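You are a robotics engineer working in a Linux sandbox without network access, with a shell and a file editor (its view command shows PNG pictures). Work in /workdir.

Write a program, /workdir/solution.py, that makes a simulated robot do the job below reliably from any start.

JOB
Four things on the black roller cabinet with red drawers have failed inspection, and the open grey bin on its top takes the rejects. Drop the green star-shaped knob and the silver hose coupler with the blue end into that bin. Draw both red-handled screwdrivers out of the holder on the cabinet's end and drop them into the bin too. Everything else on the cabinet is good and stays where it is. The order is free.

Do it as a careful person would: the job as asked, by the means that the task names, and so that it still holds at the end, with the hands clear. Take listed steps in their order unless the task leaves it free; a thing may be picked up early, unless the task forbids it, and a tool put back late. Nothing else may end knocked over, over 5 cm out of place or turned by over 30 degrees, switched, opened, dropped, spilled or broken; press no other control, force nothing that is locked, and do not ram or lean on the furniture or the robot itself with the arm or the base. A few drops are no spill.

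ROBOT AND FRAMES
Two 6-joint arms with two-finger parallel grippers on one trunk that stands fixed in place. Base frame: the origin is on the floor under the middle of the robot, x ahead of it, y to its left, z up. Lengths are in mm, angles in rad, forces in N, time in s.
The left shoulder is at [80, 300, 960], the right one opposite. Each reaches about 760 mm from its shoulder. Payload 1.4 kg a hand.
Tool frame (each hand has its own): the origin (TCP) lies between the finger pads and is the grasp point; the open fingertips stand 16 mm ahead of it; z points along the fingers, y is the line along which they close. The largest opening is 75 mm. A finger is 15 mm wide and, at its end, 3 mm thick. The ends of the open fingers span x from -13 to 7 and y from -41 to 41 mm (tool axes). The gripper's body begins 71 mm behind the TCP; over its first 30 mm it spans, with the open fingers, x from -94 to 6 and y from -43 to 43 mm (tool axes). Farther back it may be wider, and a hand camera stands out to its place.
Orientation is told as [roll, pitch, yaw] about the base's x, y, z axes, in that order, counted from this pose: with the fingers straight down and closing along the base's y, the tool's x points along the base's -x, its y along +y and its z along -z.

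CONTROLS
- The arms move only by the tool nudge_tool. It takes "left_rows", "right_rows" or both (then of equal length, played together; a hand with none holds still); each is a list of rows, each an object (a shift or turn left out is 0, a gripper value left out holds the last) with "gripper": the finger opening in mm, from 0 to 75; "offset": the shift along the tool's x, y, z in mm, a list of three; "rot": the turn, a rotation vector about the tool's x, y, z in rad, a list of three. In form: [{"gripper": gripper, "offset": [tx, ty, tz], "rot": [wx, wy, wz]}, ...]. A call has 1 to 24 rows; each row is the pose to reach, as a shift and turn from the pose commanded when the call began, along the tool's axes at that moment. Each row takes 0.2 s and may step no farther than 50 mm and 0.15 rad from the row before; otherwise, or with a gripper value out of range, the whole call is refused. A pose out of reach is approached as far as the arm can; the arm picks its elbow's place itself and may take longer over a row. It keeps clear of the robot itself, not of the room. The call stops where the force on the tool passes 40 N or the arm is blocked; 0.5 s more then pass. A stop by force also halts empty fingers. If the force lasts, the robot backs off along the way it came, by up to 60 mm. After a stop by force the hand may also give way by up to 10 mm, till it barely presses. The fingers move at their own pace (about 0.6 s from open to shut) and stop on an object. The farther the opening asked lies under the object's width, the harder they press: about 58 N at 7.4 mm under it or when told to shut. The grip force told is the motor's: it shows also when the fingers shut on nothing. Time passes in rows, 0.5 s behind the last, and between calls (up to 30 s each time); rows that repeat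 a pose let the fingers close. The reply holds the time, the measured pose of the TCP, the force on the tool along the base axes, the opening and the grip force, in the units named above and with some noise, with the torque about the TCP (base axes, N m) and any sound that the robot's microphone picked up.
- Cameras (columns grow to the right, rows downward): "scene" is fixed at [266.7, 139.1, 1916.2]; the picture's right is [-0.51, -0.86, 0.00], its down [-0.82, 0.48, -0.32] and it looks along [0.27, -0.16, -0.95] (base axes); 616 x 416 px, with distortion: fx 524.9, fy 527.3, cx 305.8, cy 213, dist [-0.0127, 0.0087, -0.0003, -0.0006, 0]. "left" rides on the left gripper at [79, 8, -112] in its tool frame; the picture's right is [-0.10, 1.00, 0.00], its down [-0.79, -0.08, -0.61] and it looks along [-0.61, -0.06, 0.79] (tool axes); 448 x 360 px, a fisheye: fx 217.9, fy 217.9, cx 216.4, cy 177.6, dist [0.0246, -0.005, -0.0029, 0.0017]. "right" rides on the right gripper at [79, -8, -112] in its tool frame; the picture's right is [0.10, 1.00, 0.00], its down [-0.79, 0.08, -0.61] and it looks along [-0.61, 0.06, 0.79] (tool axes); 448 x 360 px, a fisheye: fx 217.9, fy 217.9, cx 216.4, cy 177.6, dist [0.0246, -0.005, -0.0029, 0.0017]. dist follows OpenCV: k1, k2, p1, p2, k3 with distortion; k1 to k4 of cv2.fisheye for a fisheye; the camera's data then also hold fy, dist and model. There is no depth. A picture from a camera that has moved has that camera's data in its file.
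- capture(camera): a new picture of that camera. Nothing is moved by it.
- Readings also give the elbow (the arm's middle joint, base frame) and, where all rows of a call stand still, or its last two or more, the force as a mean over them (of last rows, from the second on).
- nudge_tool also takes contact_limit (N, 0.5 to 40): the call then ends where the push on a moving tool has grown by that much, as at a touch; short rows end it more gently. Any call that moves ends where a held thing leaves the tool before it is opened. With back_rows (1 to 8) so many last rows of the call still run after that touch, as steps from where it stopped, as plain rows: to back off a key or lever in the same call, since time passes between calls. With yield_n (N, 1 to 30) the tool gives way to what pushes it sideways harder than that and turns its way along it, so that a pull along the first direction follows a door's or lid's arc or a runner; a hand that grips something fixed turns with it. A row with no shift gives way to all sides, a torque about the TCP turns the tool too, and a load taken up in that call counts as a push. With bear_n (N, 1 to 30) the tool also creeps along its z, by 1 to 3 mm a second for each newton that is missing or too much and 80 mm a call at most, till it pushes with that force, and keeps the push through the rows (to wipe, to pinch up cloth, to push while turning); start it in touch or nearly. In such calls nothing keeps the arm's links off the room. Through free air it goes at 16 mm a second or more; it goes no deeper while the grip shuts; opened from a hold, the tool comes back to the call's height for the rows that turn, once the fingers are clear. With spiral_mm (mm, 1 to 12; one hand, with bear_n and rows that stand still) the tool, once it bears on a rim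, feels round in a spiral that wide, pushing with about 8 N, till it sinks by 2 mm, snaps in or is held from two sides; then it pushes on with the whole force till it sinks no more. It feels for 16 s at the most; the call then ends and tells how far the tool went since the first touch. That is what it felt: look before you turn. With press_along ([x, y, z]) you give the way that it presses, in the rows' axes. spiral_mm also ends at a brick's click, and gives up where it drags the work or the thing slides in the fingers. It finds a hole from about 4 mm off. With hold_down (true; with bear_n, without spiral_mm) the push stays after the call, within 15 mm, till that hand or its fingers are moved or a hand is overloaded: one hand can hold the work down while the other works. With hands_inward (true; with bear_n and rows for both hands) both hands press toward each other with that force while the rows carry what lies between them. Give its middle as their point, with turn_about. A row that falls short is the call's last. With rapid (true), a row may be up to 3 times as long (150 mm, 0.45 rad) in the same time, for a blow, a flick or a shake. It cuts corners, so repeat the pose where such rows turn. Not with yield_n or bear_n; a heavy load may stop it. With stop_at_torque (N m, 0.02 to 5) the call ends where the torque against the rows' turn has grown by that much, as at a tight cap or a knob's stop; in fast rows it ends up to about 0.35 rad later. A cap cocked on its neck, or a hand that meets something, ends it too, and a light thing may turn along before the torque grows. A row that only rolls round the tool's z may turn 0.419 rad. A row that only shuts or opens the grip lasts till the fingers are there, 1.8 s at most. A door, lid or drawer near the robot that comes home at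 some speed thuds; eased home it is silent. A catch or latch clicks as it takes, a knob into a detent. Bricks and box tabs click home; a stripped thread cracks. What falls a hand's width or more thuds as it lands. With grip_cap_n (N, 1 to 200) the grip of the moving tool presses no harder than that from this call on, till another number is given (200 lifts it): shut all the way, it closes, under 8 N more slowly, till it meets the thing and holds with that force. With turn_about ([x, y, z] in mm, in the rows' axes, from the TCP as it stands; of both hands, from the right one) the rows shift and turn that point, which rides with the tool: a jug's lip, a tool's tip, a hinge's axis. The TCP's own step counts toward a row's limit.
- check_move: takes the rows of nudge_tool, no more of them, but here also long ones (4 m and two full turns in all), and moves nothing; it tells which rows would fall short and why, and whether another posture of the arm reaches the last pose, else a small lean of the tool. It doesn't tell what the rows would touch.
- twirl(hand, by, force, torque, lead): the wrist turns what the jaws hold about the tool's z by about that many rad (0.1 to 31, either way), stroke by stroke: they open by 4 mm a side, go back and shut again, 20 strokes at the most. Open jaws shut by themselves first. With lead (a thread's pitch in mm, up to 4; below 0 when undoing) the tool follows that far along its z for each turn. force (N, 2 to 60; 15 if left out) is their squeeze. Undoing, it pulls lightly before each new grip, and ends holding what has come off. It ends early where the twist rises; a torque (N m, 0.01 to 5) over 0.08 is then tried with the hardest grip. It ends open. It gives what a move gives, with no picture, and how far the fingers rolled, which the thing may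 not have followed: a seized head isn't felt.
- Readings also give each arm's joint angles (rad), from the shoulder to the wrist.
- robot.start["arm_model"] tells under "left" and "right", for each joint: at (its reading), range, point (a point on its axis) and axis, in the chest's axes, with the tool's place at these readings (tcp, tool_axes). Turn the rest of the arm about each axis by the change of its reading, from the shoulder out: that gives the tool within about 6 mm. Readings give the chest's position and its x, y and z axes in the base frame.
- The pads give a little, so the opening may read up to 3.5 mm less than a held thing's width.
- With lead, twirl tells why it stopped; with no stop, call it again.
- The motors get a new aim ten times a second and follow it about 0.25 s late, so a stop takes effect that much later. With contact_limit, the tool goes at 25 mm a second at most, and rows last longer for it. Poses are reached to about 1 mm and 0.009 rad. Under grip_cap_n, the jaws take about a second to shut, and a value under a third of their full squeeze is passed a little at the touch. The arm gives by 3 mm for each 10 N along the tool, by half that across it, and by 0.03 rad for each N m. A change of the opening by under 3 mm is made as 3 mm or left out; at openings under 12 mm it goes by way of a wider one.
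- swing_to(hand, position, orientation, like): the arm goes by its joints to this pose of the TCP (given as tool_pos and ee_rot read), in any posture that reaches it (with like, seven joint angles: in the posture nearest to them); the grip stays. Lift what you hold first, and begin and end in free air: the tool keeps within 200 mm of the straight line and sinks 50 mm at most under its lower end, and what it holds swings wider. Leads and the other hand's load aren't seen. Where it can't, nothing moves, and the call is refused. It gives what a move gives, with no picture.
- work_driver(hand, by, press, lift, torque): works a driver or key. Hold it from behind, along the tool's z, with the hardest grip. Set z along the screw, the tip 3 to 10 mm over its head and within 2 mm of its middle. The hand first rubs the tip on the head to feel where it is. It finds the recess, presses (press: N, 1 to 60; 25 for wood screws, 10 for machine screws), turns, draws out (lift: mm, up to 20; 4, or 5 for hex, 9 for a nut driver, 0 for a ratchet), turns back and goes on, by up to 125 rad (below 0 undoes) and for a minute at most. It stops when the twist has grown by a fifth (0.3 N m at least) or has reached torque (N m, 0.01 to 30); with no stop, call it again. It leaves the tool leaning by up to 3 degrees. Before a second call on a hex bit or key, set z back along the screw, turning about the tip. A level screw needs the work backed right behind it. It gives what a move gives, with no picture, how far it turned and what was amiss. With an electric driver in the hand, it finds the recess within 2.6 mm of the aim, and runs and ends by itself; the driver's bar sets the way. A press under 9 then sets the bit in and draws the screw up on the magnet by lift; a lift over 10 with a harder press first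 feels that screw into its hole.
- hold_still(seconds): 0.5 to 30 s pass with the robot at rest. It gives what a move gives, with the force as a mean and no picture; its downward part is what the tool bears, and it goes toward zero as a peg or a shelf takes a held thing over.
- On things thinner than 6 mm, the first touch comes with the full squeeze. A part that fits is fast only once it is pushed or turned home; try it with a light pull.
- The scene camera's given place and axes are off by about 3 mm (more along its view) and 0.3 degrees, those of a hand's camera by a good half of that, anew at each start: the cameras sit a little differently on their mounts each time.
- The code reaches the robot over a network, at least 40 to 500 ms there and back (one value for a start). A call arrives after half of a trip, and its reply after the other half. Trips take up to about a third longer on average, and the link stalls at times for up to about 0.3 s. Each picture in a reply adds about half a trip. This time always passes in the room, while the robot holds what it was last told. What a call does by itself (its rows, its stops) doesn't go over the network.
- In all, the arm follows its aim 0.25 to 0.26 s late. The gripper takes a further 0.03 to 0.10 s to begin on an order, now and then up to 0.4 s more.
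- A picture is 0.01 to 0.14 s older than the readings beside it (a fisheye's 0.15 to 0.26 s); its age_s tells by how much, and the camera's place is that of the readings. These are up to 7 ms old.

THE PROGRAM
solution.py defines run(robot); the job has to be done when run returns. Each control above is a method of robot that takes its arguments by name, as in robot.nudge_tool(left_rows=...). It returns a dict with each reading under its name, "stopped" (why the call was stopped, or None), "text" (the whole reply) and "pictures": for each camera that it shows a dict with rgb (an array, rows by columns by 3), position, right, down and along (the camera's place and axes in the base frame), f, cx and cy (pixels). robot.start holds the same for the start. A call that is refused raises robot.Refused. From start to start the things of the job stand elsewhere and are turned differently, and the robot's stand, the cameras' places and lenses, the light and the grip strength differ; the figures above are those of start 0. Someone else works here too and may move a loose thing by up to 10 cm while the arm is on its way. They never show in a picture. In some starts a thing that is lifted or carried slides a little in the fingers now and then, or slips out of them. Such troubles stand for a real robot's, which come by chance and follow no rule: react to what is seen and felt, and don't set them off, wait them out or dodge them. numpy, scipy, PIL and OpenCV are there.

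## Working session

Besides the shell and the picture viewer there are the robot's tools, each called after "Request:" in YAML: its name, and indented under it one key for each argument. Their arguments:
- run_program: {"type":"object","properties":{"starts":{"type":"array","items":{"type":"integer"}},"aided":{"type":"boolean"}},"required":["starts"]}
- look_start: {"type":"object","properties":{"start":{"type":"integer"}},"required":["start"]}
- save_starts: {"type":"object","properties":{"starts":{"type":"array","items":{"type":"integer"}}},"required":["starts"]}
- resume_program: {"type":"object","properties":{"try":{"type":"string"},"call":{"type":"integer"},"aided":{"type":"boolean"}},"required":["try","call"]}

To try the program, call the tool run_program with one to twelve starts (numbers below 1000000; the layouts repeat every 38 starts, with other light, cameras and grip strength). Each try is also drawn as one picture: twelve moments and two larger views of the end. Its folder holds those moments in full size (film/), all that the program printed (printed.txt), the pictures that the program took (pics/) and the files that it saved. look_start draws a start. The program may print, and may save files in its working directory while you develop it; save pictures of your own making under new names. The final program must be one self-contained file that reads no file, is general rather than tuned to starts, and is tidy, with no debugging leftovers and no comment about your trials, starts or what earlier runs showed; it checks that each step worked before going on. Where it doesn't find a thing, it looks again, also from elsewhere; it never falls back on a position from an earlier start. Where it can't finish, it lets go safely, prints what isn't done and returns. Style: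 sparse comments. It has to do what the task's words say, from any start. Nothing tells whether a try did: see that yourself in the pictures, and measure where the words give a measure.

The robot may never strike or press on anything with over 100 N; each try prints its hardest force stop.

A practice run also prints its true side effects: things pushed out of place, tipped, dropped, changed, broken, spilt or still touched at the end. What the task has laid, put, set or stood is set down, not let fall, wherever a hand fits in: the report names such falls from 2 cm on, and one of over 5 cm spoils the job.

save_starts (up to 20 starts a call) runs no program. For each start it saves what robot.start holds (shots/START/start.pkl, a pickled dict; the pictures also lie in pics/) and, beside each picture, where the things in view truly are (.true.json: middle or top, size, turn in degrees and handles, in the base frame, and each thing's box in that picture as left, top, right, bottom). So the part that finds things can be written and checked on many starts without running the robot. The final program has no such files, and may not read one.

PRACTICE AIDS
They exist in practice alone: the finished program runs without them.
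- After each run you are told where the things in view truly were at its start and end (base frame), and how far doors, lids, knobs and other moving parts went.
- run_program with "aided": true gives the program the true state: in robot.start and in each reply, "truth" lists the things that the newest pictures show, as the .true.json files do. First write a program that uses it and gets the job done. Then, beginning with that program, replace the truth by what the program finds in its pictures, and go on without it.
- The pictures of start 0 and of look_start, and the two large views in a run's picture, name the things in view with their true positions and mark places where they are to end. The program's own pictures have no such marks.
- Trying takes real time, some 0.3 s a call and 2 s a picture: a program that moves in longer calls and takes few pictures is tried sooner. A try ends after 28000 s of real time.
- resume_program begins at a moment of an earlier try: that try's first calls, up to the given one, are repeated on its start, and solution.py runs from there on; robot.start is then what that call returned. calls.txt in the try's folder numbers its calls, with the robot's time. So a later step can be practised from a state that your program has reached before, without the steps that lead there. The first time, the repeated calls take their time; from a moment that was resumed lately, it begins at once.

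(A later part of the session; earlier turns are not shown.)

```bash
cd /workdir/dev && ls -la && cat p1.py
```

```text
total 328
drwxr-xr-x 2 agent agent  4096 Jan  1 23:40 .
drwxr-xr-x 8 agent agent  4096 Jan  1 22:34 ..
-rw-r--r-- 1 agent agent 94937 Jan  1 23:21 bear.pkl
-rw-r--r-- 1 agent agent  1155 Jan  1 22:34 e1.py
-rw-r--r-- 1 agent agent  2352 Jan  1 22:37 e2.py
-rw-r--r-- 1 agent agent  5139 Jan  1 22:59 e3.py
-rw-r--r-- 1 agent agent  3720 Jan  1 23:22 e4.py
-rw-r--r-- 1 agent agent   793 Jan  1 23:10 fr.py
-rw-r--r-- 1 agent agent  5614 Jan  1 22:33 lib0.py
-rw-r--r-- 1 agent agent   615 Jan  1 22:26 mont.py
-rw-r--r-- 1 agent agent 12861 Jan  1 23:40 p1.py
-rw-r--r-- 1 agent agent 11483 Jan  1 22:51 p2.py
-rw-r--r-- 1 agent agent  9901 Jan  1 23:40 p3.py
-rw-r--r-- 1 agent agent  9011 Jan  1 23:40 p3b.py
-rw-r--r-- 1 agent agent  3636 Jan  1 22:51 p4.py
-rw-r--r-- 1 agent agent 39947 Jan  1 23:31 pnp.pkl
-rw-r--r-- 1 agent agent   972 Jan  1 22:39 rect.py
-rw-r--r-- 1 agent agent  1651 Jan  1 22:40 rect2.py
-rw-r--r-- 1 agent agent  1195 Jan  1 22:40 rect3.py
-rw-r--r-- 1 agent agent   460 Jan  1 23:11 show.py
-rw-r--r-- 1 agent agent  1022 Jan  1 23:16 t1.py
-rw-r--r-- 1 agent agent  1122 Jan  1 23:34 t10.py
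-rw-r--r-- 1 agent agent   565 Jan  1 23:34 t11.py
-rw-r--r-- 1 agent agent  1761 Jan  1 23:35 t12.py
-rw-r--r-- 1 agent agent   411 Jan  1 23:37 t13.py
-rw-r--r-- 1 agent agent   983 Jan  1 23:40 t14.py
-rw-r--r-- 1 agent agent  1800 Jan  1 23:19 t2.py
-rw-r--r-- 1 agent agent   736 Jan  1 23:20 t3.py
-rw-r--r-- 1 agent agent   615 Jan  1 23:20 t4.py
-rw-r--r-- 1 agent agent   797 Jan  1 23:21 t5.py
-rw-r--r-- 1 agent agent  1743 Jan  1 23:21 t6.py
-rw-r--r-- 1 agent agent  1262 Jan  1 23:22 t7.py
-rw-r--r-- 1 agent agent  2652 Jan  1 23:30 t8.py
-rw-r--r-- 1 agent agent   956 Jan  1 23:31 t9.py
-rw-r--r-- 1 agent agent   939 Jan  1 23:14 t_col.py
-rw-r--r-- 1 agent agent   489 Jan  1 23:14 t_maps.py
-rw-r--r-- 1 agent agent  1606 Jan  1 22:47 t_plan.py
-rw-r--r-- 1 agent agent   412 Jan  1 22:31 tr.py
-rw-r--r-- 1 agent agent  1331 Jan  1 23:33 vt.py
"""Drop the star knob, the hose coupler and both screwdrivers into the grey bin.

Lengths are in mm, angles in rad, places in the robot's base frame.
"""
from dataclasses import dataclass, field, replace

import cv2
import numpy as np
from scipy.optimize import least_squares, minimize
from scipy.spatial.transform import Rotation

# ---------------------------------------------------------------- geometry

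UP = np.array([0.0, 0.0, 1.0])


def turn(axis, angle):
    """Rotation matrices about coordinate axis 0, 1 or 2."""
    angle = np.asarray(angle, float)
    i, j = (axis + 1) % 3, (axis + 2) % 3
    m = np.zeros(angle.shape + (3, 3))
    m[..., axis, axis] = 1
    m[..., i, i] = m[..., j, j] = np.cos(angle)
    m[..., j, i] = np.sin(angle)
    m[..., i, j] = -m[..., j, i]
    return m


def unit(v):
    v = np.asarray(v, float)
    return v / np.maximum(np.linalg.norm(v, axis=-1, keepdims=True), 1e-9)


def apply(rot, v):
    return np.einsum("...ij,...j->...i", rot, v)


def inverse(rot):
    return np.swapaxes(rot, -1, -2)


def angle_between(a, b):
    return np.arccos(np.clip((np.sum(a * b, (-1, -2)) - 1) / 2, -1, 1))


def frame_along(z):
    """Frames whose z axis is the given direction."""
    z = unit(z)
    return turn(2, np.arctan2(z[..., 1], z[..., 0])) @ turn(1, np.arccos(np.clip(z[..., 2], -1, 1)))


def grid(*axes):
    return [g.ravel() for g in np.meshgrid(*axes, indexing="ij")]


# ---------------------------------------------------------------- the robot

HANDS = ("left", "right")
BASE = {"left": np.array([60.0, 300.0, 960.0]), "right": np.array([60.0, -300.0, 960.0])}
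SHOULDER, UPPER_ARM, FOREARM, FOREARM_BEND, WRIST = 20.0, 264.0, 252.2, 0.2404, 74.1
WRIST_TO_TCP = np.array([44.0, 0.0, 166.2])
JOINT_MIN = np.array([-2.0, -1.2, 0.45, -1.536, -1.42, -2.059])
JOINT_MAX = np.array([2.0, 2.0, 2.9, 1.536, 1.42, 2.059])
FINGERS_DOWN = np.diag([-1.0, 1.0, -1.0])
CAMERA = np.array([79.0, 0.0, -112.0])
FULL_OPEN = 75.0
# Rows of z, lowest x and thickness of a finger; its straight edge lies at x = 6.
FINGER = np.array([[16, -8, 3], [8, -15, 6], [0, -22, 9], [-12, -34, 13], [-25, -48, 18],
                   [-38, -66, 23], [-50, -96, 29], [-68, -96, 29]], float)


def other(hand):
    return HANDS[hand == "left"]


def forward(hand, q):
    """TCP, tool axes and the arm's (shoulder, elbow, wrist, tool root, wrist motor side)."""
    swing = turn(2, q[..., 0])

    def link(angle):
        return apply(swing, np.stack([np.sin(angle), 0 * angle, np.cos(angle)], -1))

    pitch = q[..., 1] + q[..., 2] + q[..., 3]
    shoulder = BASE[hand] + SHOULDER * swing[..., 0]
    elbow = shoulder + UPPER_ARM * link(q[..., 1])
    wrist = elbow + FOREARM * link(q[..., 1] + q[..., 2] - FOREARM_BEND)
    root = wrist + WRIST * link(pitch)
    rot = swing @ turn(1, pitch) @ turn(0, q[..., 4]) @ turn(2, q[..., 5])
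    return root + rot @ WRIST_TO_TCP, rot, (shoulder, elbow, wrist, root, link(pitch - np.pi / 2))


def joint_room(q):
    return np.minimum(q - JOINT_MIN, JOINT_MAX - q).min(-1)


def solve(hand, pos, rot):
    """Joint angles for tool poses; a pose out of reach has negative joint_room."""
    root = pos - rot @ WRIST_TO_TCP - BASE[hand]
    swing = np.arctan2(root[..., 1], root[..., 0])
    m = turn(2, -swing) @ rot
    pitch = (np.arctan2(m[..., 0, 2], m[..., 2, 2]) + 1) % (2 * np.pi) - 1
    out = np.hypot(root[..., 0], root[..., 1]) - SHOULDER - WRIST * np.sin(pitch)
    up = root[..., 2] - WRIST * np.cos(pitch)
    bend = np.arccos(np.clip((out ** 2 + up ** 2 - UPPER_ARM ** 2 - FOREARM ** 2)
                             / (2 * UPPER_ARM * FOREARM), -1, 1))
    lean = np.arctan2(out, up) - np.arctan2(FOREARM * np.sin(bend), UPPER_ARM + FOREARM * np.cos(bend))
    elbow = bend + FOREARM_BEND
    return np.stack([swing, lean, elbow, pitch - lean - elbow, -np.arcsin(np.clip(m[..., 1, 2], -1, 1)),
                     np.arctan2(m[..., 1, 0], m[..., 1, 1])], -1)


def hand_balls(opening, fine=True):
    """Balls (x, y, z, radius) in the tool frame that outline the hand."""
    balls = []
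    for side in (-1, 1):
        for z, low, thick in FINGER if fine else FINGER[[0, 2, 4, 6]]:
            count = int((6 - low) / (12 if fine else 30)) + 2
            for k, x in enumerate(np.linspace(low, 6, count)):
                if fine:
                    balls.append((x, side * (opening / 2 + thick), z, 0))
                    if k in (0, count - 1) or z > -30:
                        balls.append((x, side * opening / 2, z, 0))
                else:
                    balls.append((x, side * (opening + thick) / 2, z, thick / 2))
    step = 5 if fine else 3
    for x, y in zip(*grid(np.linspace(-84, -4, step), np.linspace(-36, 36, step))):
        balls.append((x, y, -80, 15))
    balls += [(-44, 0, z, 36) for z in (-108, -140, -170)]
    balls += [(x, 0, -122, 14) for x in (5, 25, 45, 65)] + [(87, 0, -121, 28)]
    return np.array(balls, float)


def hand_pieces(opening):
    """Convex pieces, in the tool frame, that hide the view of the hand's own camera."""
    fingers = [[(x, side * y, z) for z, low, thick in FINGER for x in (low, 7) for y in (opening / 2 - 2, opening / 2 + thick + 2)]
               for side in (-1, 1)]
    return [np.array(finger) for finger in fingers] + [np.stack(grid((-96, 8), (-60, 0, 60), (-66, -100)), -1)]


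def arm_balls(hand, q, balls):
    """Centres and radii, in the base frame, of the given tool-frame balls and of the arm's links."""
    pos, rot, (shoulder, elbow, wrist, root, motor) = forward(hand, q)
    links = [root + 60 * motor, wrist + 15 * motor, elbow, (shoulder + elbow) / 2]
    links += [wrist + f * (elbow - wrist) for f in (0.25, 0.5, 0.75)]
    centres = np.concatenate([balls[:, :3] @ inverse(rot) + pos[..., None, :], np.stack(links, -2)], -2)
    return centres, np.r_[balls[:, 3], 48, 52, 60, 50, 48, 52, 56]


# ---------------------------------------------------------------- the things

TRAY_Z, RIM_Z = 900.0, 930.0
# Cabinet frame: x from the middle of the holder's end along the top, y across it.
CABINET_LENGTH, CABINET_HALF, END_RIM, SIDE_RIM = 752.0, 237.0, 26.0, 33.0
POCKET_OUT, POCKET_STEP, SEATED_Z = 18.0, 35.0, 985.0
# Bin frame: x across, y from the low front to the back.
BIN_X, BIN_Y, BIN_WALL, BIN_LIP, BIN_SLOPE_Y = 75.0, 115.0, 3.0, 4.0, -68.0
BIN_FLOOR, BIN_FRONT, BIN_TOP = TRAY_Z + 3, TRAY_Z + 50, TRAY_Z + 100
KNOB_POINTS, KNOB_TIP, KNOB_VALLEY, KNOB_HALF = 7, 28.0, 17.0, 10.0
# Rows of place along the axis and radius. A screwdriver's origin is its handle's thickest part.
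HANDLE = np.array([[-75, 11], [-50, 11], [-15, 15], [0, 15.5], [15, 15], [29, 11]], float)
DRIVER_TIP, DRIVER_CAP, CAP_RADIUS = -185.0, 35.0, 8.5
COUPLER_HALF, COUPLER_RADIUS, COUPLER_BLUE = 32.0, 17.5, 18.0
WANTED = {"screwdriver": 2, "coupler": 1, "knob": 1}
WIDTH = {"screwdriver": 31.0, "coupler": 34.0, "knob": 52.0}
# The area of a thing's colour, seen from above.
FACE = {"screwdriver": 2700.0, "coupler": 1000.0, "knob": 1500.0}


@dataclass(eq=False)
class Thing:
    kind: str
    pos: np.ndarray
    rot: np.ndarray

    @property
    def axis(self):
        return self.rot[:, 2]

    def at(self, points):
        return np.asarray(points, float) @ self.rot.T + self.pos

    def local(self, points):
        return (points - self.pos) @ self.rot

    def moved(self, pos, rot):
        """The same thing, given in a frame that has this pose."""
        return replace(self, pos=rot @ self.pos + pos, rot=rot @ self.rot)

    def seen_from(self, pos, rot):
        return self.moved(-rot.T @ pos, rot.T)

    def nudged(self, twist):
        """The same thing, shifted and turned about its origin."""
        return replace(self, pos=self.pos + twist[:3], rot=cv2.Rodrigues(np.array(twist[3:], float))[0] @ self.rot)

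    def cylinders(self):
        """Rows of lower end, upper end and radius."""
        return {"knob": [(-KNOB_HALF, KNOB_HALF, KNOB_TIP)],
                "coupler": [(-COUPLER_HALF, COUPLER_HALF, COUPLER_RADIUS)],
                "screwdriver": [(HANDLE[0, 0], DRIVER_CAP, 15.5), (DRIVER_TIP, HANDLE[0, 0], 4)]}[self.kind]

    def balls(self):
        if self.kind == "knob":
            a = np.arange(KNOB_POINTS) * 2 * np.pi / KNOB_POINTS
            rows = np.c_[19 * np.cos(a), 19 * np.sin(a), 0 * a, 0 * a + 11]
        elif self.kind == "coupler":
            rows = np.array([(0, 0, z, 19.0) for z in (-16, 0, 16)])
        else:
            rows = np.array([(0, 0, z, r) for z, r in ((24, 12), (8, 15.5), (-10, 15.5), (-30, 13.5), (-50, 12), (-66, 12))]
                            + [(0, 0, z, 4) for z in np.linspace(-86, DRIVER_TIP + 3, 9)])
        return np.c_[self.at(rows[:, :3]), rows[:, 3]]


def on_tray(kind, x, y, yaw):
    return Thing(kind, np.array([x, y, 0.0]), turn(2, yaw))


def box_distance(x, y, z, box):
    x0, x1, y0, y1, top = box
    dx, dy, dz = np.maximum(x0 - x, x - x1), np.maximum(y0 - y, y - y1), z - top
    inside = np.minimum(np.maximum(np.maximum(dx, dy), dz), 0)
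    return np.sqrt(np.maximum(dx, 0) ** 2 + np.maximum(dy, 0) ** 2 + np.maximum(dz, 0) ** 2) + inside


@dataclass
class World:
    """What the hands have to keep clear of."""
    cabinet: Thing = None
    bin: Thing = None
    holder_y: float = 0.0
    things: list = field(default_factory=list)
    clutter: list = field(default_factory=list)
    bin_level: float = BIN_FLOOR
    idle_arm: tuple = None
    floor_slack: float = 0.0

    def boxes(self):
        """Pairs of a frame and the boxes (x0, x1, y0, y1, top) that stand in it."""
        half, length = CABINET_HALF, CABINET_LENGTH
        yield on_tray("robot", 0, 0, 0), [(-200, 125, -430, 430, 900)]
        if self.cabinet:
            yield self.cabinet, [
                (0, length, -half, half, TRAY_Z - self.floor_slack), (0, END_RIM, -half, half, RIM_Z),
                (0, length, -half, SIDE_RIM - half, RIM_Z), (0, length, half - SIDE_RIM, half, RIM_Z),
                (0, length, -half - 50, half + 50, TRAY_Z - 50),
                (-40, 0, self.holder_y - 39, self.holder_y + 39, RIM_Z)] + self.clutter
        if self.bin:
            x, y, wall = BIN_X, BIN_Y, BIN_WALL
            yield self.bin, [
                (-x - 5, wall - x, 18 - y, y, BIN_TOP), (x - wall, x + 5, 18 - y, y, BIN_TOP),
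                (-x, wall - x, -y, y, BIN_FRONT + 20), (x - wall, x, -y, y, BIN_FRONT + 20),
                (-x, x, y - wall, y, BIN_TOP), (-x, x, -y, wall - y, BIN_FRONT), (-x, x, -y, y, self.bin_level)]

    def distance(self, points):
        shape = points.shape[:-1]
        points = np.ascontiguousarray(points.reshape(-1, 3).T, np.float32)

        def within(frame):
            return frame.rot.T.astype(np.float32) @ (points - frame.pos.astype(np.float32)[:, None])

        d = np.full(points.shape[1], 1000, np.float32)
        for frame, boxes in self.boxes():
            local = within(frame)
            for box in boxes:
                np.minimum(d, box_distance(*local, np.float32(box)), out=d)
        for thing in self.things:
            x, y, z = within(thing)
            off = np.sqrt(x * x + y * y)
            for low, high, radius in thing.cylinders():
                a, b = off - radius, np.maximum(low - z, z - high)
                gap = np.sqrt(np.maximum(a, 0) ** 2 + np.maximum(b, 0) ** 2) + np.minimum(np.maximum(a, b), 0)
                np.minimum(d, gap, out=d)
        if self.idle_arm:
            pos, rot, (shoulder, elbow, wrist, root, _) = forward(*self.idle_arm)
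            for a, b, radius in ((shoulder - 80 * UP, shoulder, 75), (shoulder, elbow, 65), (elbow, wrist, 70),
                                 (root, pos + rot @ [-35, 0, -55], 95), (root, pos + rot @ CAMERA, 45)):
                x, y, z = within(Thing("link", a, frame_along(b - a)))
                z = z - np.clip(z, 0, float(np.linalg.norm(b - a)))
                np.minimum(d, np.sqrt(x * x + y * y + z * z) - radius, out=d)
        return d.reshape(shape)

    def clearance(self, hand, q, balls):
        centres, radii = arm_balls(hand, q, balls)
        return (self.distance(centres) - radii).min(-1)

    def without(self, thing):
        return replace(self, things=[t for t in self.things if t is not thing])

    def in_holder(self, thing):
        x, y, _ = self.cabinet.local(thing.pos)
        return thing.kind == "screwdriver" and thing.axis[2] > 0.9 and x < 10 and abs(y - self.holder_y) < 50

    def off_tray(self, points):
        """How far points lie outside the tray, seen from above (negative inside)."""
        x, y, _ = np.moveaxis(self.cabinet.local(points), -1, 0)
        return np.maximum(np.maximum(END_RIM - x, x - CABINET_LENGTH), np.abs(y) - CABINET_HALF + SIDE_RIM)

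    def off_bin(self, points):
        x, y, _ = np.moveaxis(self.bin.local(points), -1, 0)
        return np.maximum(np.abs(x) - BIN_X, np.abs(y) - BIN_Y) + BIN_WALL
```

```bash
cd /workdir/dev && cat p2.py && cat p4.py
```

```text
# ---------------------------------------------------------------- planning

JOINT_ROOM = 0.06
DRAW_OUT = 152.0


@dataclass
class Reach:
    """A tool pose with the straight way into it, the straight way out and the opening on the way."""
    hand: str
    pos: np.ndarray
    rot: np.ndarray
    entry: np.ndarray
    exit: np.ndarray
    opening: float
    score: float


def line_joints(hand, pos, rot, offset, count):
    steps = np.linspace(0, 1, count)[:, None]
    return solve(hand, pos[..., None, :] + steps * offset[..., None, :], rot[..., None, :, :])


def best_first(bound, exact, wanted, batch=60, batches=25):
    """Indices and scores of the best candidates, given an upper bound on each costly exact score."""
    order = np.argsort(-bound)
    order = order[np.isfinite(bound[order])][:batch * batches]
    found = []
    for start in range(0, len(order), batch):
        chunk = order[start:start + batch]
        if len(found) >= wanted and found[wanted - 1][1] >= bound[chunk[0]]:
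            break
        found += [pair for pair in zip(chunk, exact(chunk)) if np.isfinite(pair[1])]
        found.sort(key=lambda pair: -pair[1])
    return found[:wanted]


def tightness(gap, least, ample):
    """A cost that is zero for an ample gap and infinite below the least one."""
    return np.where(gap < least, np.inf, (np.maximum(ample - gap, 0) / (ample - least)) ** 2)


def grasp_poses(world, thing):
    """Poses that close across the thing's axis, each with its pitch and a cost of its own."""
    spins, pitches, shallows = np.radians(np.arange(0, 360, 6)), np.radians(np.arange(-42, 180, 6)), (0, 6)
    body = thing.rot if thing.kind == "screwdriver" or thing.axis[2] > -0.5 else thing.rot @ turn(0, np.pi)
    upright = body[2, 2] > 0.7
    if thing.kind == "knob":
        spins, pitches, shallows = np.arange(2 * KNOB_POINTS) * np.pi / KNOB_POINTS, np.radians(np.arange(45, 126, 5)), (0,)
    elif thing.kind == "coupler" and upright:
        shallows = (0, 6, 12)
    spin, pitch, shallow = grid(spins, pitches, shallows)
    rot = body @ turn(2, spin + np.pi / 2) @ turn(1, np.pi / 2 + pitch)
    if thing.kind == "knob":
        pos = thing.pos - rot @ [-1, 0, 9]
    elif thing.kind == "coupler" and upright:
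        pos = thing.pos - rot @ [-3, 0, 0] + (10 + shallow[:, None]) * UP
    else:
        pos = thing.pos - rot @ [-4, 0, -2] - shallow[:, None] * rot[:, :, 2]
    cost = 0.8 * shallow
    if world.in_holder(thing):
        return pos, rot, pitch, np.where((pitch > 0.1) & (pitch < 2.2), cost, np.inf)
    tips = np.array([(x, y, 16) for x in (-8, 6) for y in (-38, 38)]) @ inverse(rot) + pos[:, None]
    pos[:, 2] += np.maximum(TRAY_Z + 3.5 - tips[..., 2].min(1), 0)
    cost = cost + 25 * (1 + rot[:, 2, 2]) + 60 * rot[:, 2, 1] ** 2
    return pos, rot, pitch, np.where((rot[:, 2, 2] < -0.4) & (np.abs(rot[:, 2, 1]) < 0.45), cost, np.inf)


def plan_grasps(world, hand, thing, least=4.0):
    """The best grasp for each pitch, best first."""
    pos, rot, pitch, cost = grasp_poses(world, thing)
    holder = world.in_holder(thing)
    opening = min(WIDTH[thing.kind] + (24 if holder else 30), FULL_OPEN)
    entry = -65 * rot[:, :, 2]
    exit_ = np.tile(DRAW_OUT * UP, (len(pos), 1)) if holder else 75 * unit(1.5 * UP - rot[:, :, 2])
    q_in, q_out = line_joints(hand, pos, rot, entry, 5), line_joints(hand, pos, rot, exit_, 4)
    room = np.minimum(joint_room(q_in).min(1), joint_room(q_out).min(1))
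    bound = -cost - 8 * tightness(room, JOINT_ROOM, 0.25)
    near = replace(world, floor_slack=12)
    rest = near.without(thing)
    target = World(things=[thing])
    wide, shut = hand_balls(opening), hand_balls(WIDTH[thing.kind])

    def exact(i):
        gap = np.minimum(rest.clearance(hand, q_in[i], wide).min(1), rest.clearance(hand, q_out[i], shut).min(1))
        gap = np.minimum(gap, target.clearance(hand, q_in[i], wide).min(1) + 5)
        return bound[i] - 30 * tightness(gap, least, 15)

    grasps = []
    for value in np.unique(pitch[np.isfinite(bound)]):
        for i, score in best_first(np.where(pitch == value, bound, -np.inf), exact, 1, batch=12):
            grasps.append(Reach(hand, pos[i], rot[i], entry[i], exit_[i], opening, score))
    return sorted(grasps, key=lambda g: -g.score)


def driver_drops(world, held):
    """Tool poses that hold a screwdriver over a diagonal of the bin, its tip toward a corner."""
    sx, sy, slant, slope, rise, spin = grid((-1, 1), (-1, 1), np.radians([26, 30]), np.radians(np.arange(0, 61, 6)),
                                            (0, 15, 30, 50, 75), np.radians(np.arange(0, 360, 10)))
    flat = np.stack([-sx * np.sin(slant), -sy * np.cos(slant), 0 * sx], -1) @ world.bin.rot.T
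    axis = flat * np.cos(slope)[:, None] + np.sin(slope)[:, None] * UP
    tip = world.bin.at(np.stack([sx * (BIN_X - 21), sy * (BIN_Y - 20), BIN_FLOOR + 18 + rise], -1))
    centre = tip - DRIVER_TIP * axis
    rot = frame_along(axis) @ turn(2, spin) @ held.rot.T
    fall = centre[:, 2] - 30 * axis[:, 2] - BIN_FLOOR - 15
    # A finger under the handle would steer its fall.
    cost = 0.3 * fall + 0.15 * rise + 25 * rot[:, 2, 1] ** 4 + 3 * (sy > 0) + 25 * np.maximum(slope - 0.6, 0)
    return centre - rot @ held.pos, rot, cost


def small_drops(world, hand, held):
    """Tool poses that hold a small thing low in the bin, away from its low front."""
    x, y, rise, tilt, heading, roll = grid((-34, 0, 34), (-50, -10, 30, 70), (0, 12, 25, 40, 60, 80), np.radians([0, 15, 30, 45, 60]),
                                           np.radians([-40, 0, 40]), np.radians(np.arange(-100, 101, 25)))
    centre = world.bin.at(np.stack([x, y, 0 * x], -1))
    outward = np.arctan2(centre[:, 1] - BASE[hand][1], centre[:, 0] - BASE[hand][0])
    rot = turn(2, outward + heading) @ turn(1, np.pi - tilt) @ turn(2, roll + heading)
    balls = held.balls()
    below = (rot[:, 2] @ (balls[:, :3] - held.pos).T - balls[:, 3]).min(1)
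    centre[:, 2] = world.bin_level + 9 - below + rise
    cost = 0.4 * rise + 0.04 * (70 - y) + 0.04 * np.abs(x) + 25 * rot[:, 2, 1] ** 2 + 4 * tilt
    return centre - rot @ held.pos, rot, cost


def plan_drops(world, hand, held, wanted=1, least=6.0):
    """Ways to let go of a thing (given in the tool frame) inside the bin, best first."""
    driver = held.kind == "screwdriver"
    pos, rot, cost = driver_drops(world, held) if driver else small_drops(world, hand, held)
    keep = joint_room(solve(hand, pos, rot)) > JOINT_ROOM
    pos, rot, cost = (np.repeat(a[keep], 2, 0) for a in (pos, rot, cost))
    opening = min(WIDTH[held.kind] + (24 if driver else 18), FULL_OPEN)
    wide, load = hand_balls(opening), held.balls()
    outline = np.r_[hand_balls(opening, fine=False), load]
    lowest = (pos[:, 2:] + rot[:, 2] @ outline[:, :3].T - outline[:, 3]).min(1)
    way = unit(UP - (np.arange(len(pos)) % 2)[:, None] * rot[:, :, 2])
    entry = way * (np.maximum(BIN_TOP + 25 - lowest, 30) / way[:, 2])[:, None]
    q = line_joints(hand, pos, rot, entry, 6)
    bound = -cost - 8 * tightness(joint_room(q).min(1), JOINT_ROOM, 0.25)
    empty = replace(world, bin_level=BIN_FLOOR)

    def exact(i):
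        score = np.full(len(i), -np.inf)
        fits = world.clearance(hand, q[i, 0], wide) >= least
        i = i[fits]
        gap = np.minimum(world.clearance(hand, q[i], wide), empty.clearance(hand, q[i], load) + 3).min(1)
        score[fits] = bound[i] - 25 * tightness(gap, least, 18)
        return score

    return [Reach(hand, pos[i], rot[i], entry[i], entry[i], opening, score)
            for i, score in best_first(bound, exact, wanted, batches=60)]


def plan_transfers(world, thing, least=4.0):
    """Grasps of either hand that leave a good way to let go in the bin, best first."""
    ranked = []
    for hand in HANDS:
        grasps = plan_grasps(world, hand, thing, least)
        for grasp in grasps[:12 if thing.kind == "screwdriver" else 2]:
            drops = plan_drops(world.without(thing), hand, thing.seen_from(grasp.pos, grasp.rot))
            if drops:
                ranked.append((grasp.score + drops[0].score, grasp, drops[0]))
    return sorted(ranked, key=lambda entry: -entry[0])


def plan_path(world, hand, start, goal, opening, held=None):
    """A smooth, clear path of joint angles, or None. A held thing is kept over the tray where it can be."""
    load = held.balls() if held else np.zeros((0, 4))
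    coarse, fine = np.r_[hand_balls(opening, fine=False), load], np.r_[hand_balls(opening), load]
    least = min(12.0, world.clearance(hand, np.array([start, goal]), fine).min() - 2)
    rng = np.random.default_rng(0)

    def paths(bends, count):
        t = np.linspace(0, 1, count)[:, None]
        return start + t * (goal - start) + np.sin(np.pi * t * [1, 2, 3]) @ bends

    def cost(q):
        centres, radii = arm_balls(hand, q, coarse)
        gap = (world.distance(centres) - radii).min(-1)
        lowest = (centres[..., 2] - radii).min(-1)
        pos, rot, _ = forward(hand, q)
        step = np.linalg.norm(np.diff(pos, axis=1), axis=-1) + 150 * np.linalg.norm(np.diff(q, axis=1), axis=-1)
        price = 1 + (np.maximum(40 - gap, 0) / 12) ** 2 + np.maximum(BIN_TOP + 25 - lowest, 0) / 40
        if held:
            carried = pos + rot @ held.pos
            price += np.maximum(world.off_tray(carried) + 50, 0) / 12 + np.maximum(lowest - BIN_TOP - 60, 0) / 80
        price += np.maximum(least + 4 - gap, 0) * 20 + np.maximum(0.05 - joint_room(q), 0) * 400
        return ((price[:, 1:] + price[:, :-1]) / 2 * (step + step.mean(1, keepdims=True)) / 2).sum(1)

    for width in (1.0, 1.0, 2.0, 3.0):
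        best, mean = np.zeros((3, 6)), np.zeros((3, 6))
        spread = width * np.outer([1, 0.5, 0.25], [0.15, 0.2, 0.2, 0.25, 0.25, 0.25])
        for _ in range(9):
            bends = np.concatenate([[best, mean], mean + spread * rng.standard_normal((90, 3, 6))])
            elite = bends[np.argsort(cost(paths(bends, 24)))[:12]]
            best, mean, spread = elite[0], elite.mean(0), 0.3 * spread + 0.7 * elite.std(0)
        q = paths(best, 120)
        in_range = joint_room(q).min() >= min(0, joint_room(start) - 0.02)
        if in_range and world.clearance(hand, q, fine).min() >= least:
            return q
    return None


def plan_views(world, hand, target, distance, lean, start):
    """Joint angles from which the hand's camera sees the target past its fingertips, best first.

    lean is the wished direction from the target to the camera.
    """
    heading, height, scale, off, roll = grid(np.radians(np.arange(0, 360, 20)), np.radians([30, 42, 54, 66, 78, 89]),
                                             (0.85, 1, 1.2), (0.2, 0.35), np.radians(np.arange(0, 360, 20)))
    back = np.stack([np.cos(heading) * np.cos(height), np.sin(heading) * np.cos(height), np.sin(height)], -1)
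    rot = frame_along(-back) @ turn(2, roll) @ turn(1, off)
    q = solve(hand, target + (distance * scale)[:, None] * back - rot @ CAMERA, rot)
    bound = (-20 * np.arccos(np.clip(back @ unit(lean), -1, 1)) - 15 * np.abs(scale - 1)
             - 1.5 * np.linalg.norm(q - start, axis=-1) - 3 * tightness(joint_room(q), JOINT_ROOM, 0.25))
    balls = hand_balls(FULL_OPEN, fine=False)

    def exact(i):
        centres, radii = arm_balls(hand, q[i], balls)
        gap = np.minimum(world.distance(centres), centres[..., 2] - BIN_TOP) - radii
        return bound[i] - 8 * tightness(gap.min(-1), 25, 50)

    return [q[i] for i, _ in best_first(bound, exact, 3)]


# ---------------------------------------------------------------- moving


class Rig:
    """The robot's controls, with moves given in the base frame."""

    def __init__(self, robot):
        self.robot = robot
        self.readings = dict(robot.start)
        self.aim = {hand: self.pose(hand) for hand in HANDS}

    def pose(self, hand):
        rot = Rotation.from_euler("xyz", self.readings[hand + "_ee_rot"]).as_matrix() @ FINGERS_DOWN
        return np.array(self.readings[hand + "_tool_pos"], float), rot

    def joints(self, hand):
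        return solve(hand, *self.pose(hand))

    def opening(self, hand):
        return self.readings[hand + "_opening"]

    def send(self, hand, poses, opening=None, **options):
        """Play poses as the rows of one call; True if nothing stopped it."""
        pos0, rot0 = self.aim[hand]
        rows = [{"offset": ((pos - pos0) @ rot0).tolist(), "rot": Rotation.from_matrix(rot0.T @ rot).as_rotvec().tolist()}
                for pos, rot in poses]
        if opening is not None:
            rows[0]["gripper"] = float(opening)
        reply = self.robot.nudge_tool(**{hand + "_rows": rows}, **options)
        self.readings.update(reply)
        (pos, rot), (aim_pos, aim_rot) = self.pose(hand), poses[-1]
        lost = reply["stopped"] or np.linalg.norm(pos - aim_pos) > 15 or angle_between(rot, aim_rot) > 0.06
        self.aim[hand] = (pos, rot) if lost else (aim_pos, aim_rot)
        return not reply["stopped"]

    def glide(self, hand, pos, rot, step, opening=None, **options):
        """Follow densely given poses, easing in and out, by about step mm a row."""
        effort = np.maximum(np.linalg.norm(np.diff(pos, axis=0), axis=1) / step, angle_between(rot[1:], rot[:-1]) / 0.11)
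        effort = np.r_[0, np.cumsum(effort + 1e-6)]
        calls = int(effort[-1] / 21) + 1
        share = effort[-1] / calls
        count = int(np.ceil(share)) + (2 if share > 2 else 0)
        pace = np.minimum(np.minimum(np.arange(count), np.arange(count)[::-1]) + 1, 3)
        for call in range(calls):
            marks = np.interp(share * (call + np.cumsum(pace) / pace.sum()), effort, np.arange(len(pos)))
            if not self.send(hand, [(pos[i], rot[i]) for i in np.rint(marks).astype(int)], opening, **options):
                return False
        return True

    def follow(self, hand, path, opening=None, step=34):
        """Go along a path of joint angles."""
        t = np.linspace(0, len(path) - 1, 1500)
        pos, rot, _ = forward(hand, np.stack([np.interp(t, np.arange(len(path)), column) for column in path.T], -1))
        return self.glide(hand, pos, rot, step, opening)

    def line(self, hand, pos, rot, step, opening=None, **options):
        """Go straight to a pose, making up for what the arm now lags behind its aim."""
        (now_pos, now_rot), (aim_pos, aim_rot) = self.pose(hand), self.aim[hand]
        t = np.linspace(0, 1, 300)[:, None]
        turning = Rotation.from_rotvec(t * Rotation.from_matrix(rot @ now_rot.T).as_rotvec()).as_matrix()
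        return self.glide(hand, aim_pos + t * (pos - now_pos), turning @ aim_rot, step, opening, **options)

    def settle(self, hand, pos, rot, within, **options):
        for _ in range(3):
            now_pos, now_rot = self.pose(hand)
            if np.linalg.norm(now_pos - pos) < within and angle_between(now_rot, rot) < 0.015:
                break
            if not self.line(hand, pos, rot, 6, **options):
                return False
        return True

    def grip(self, hand, opening):
        self.send(hand, [self.aim[hand]] * 4, opening)
        return self.opening(hand)
```

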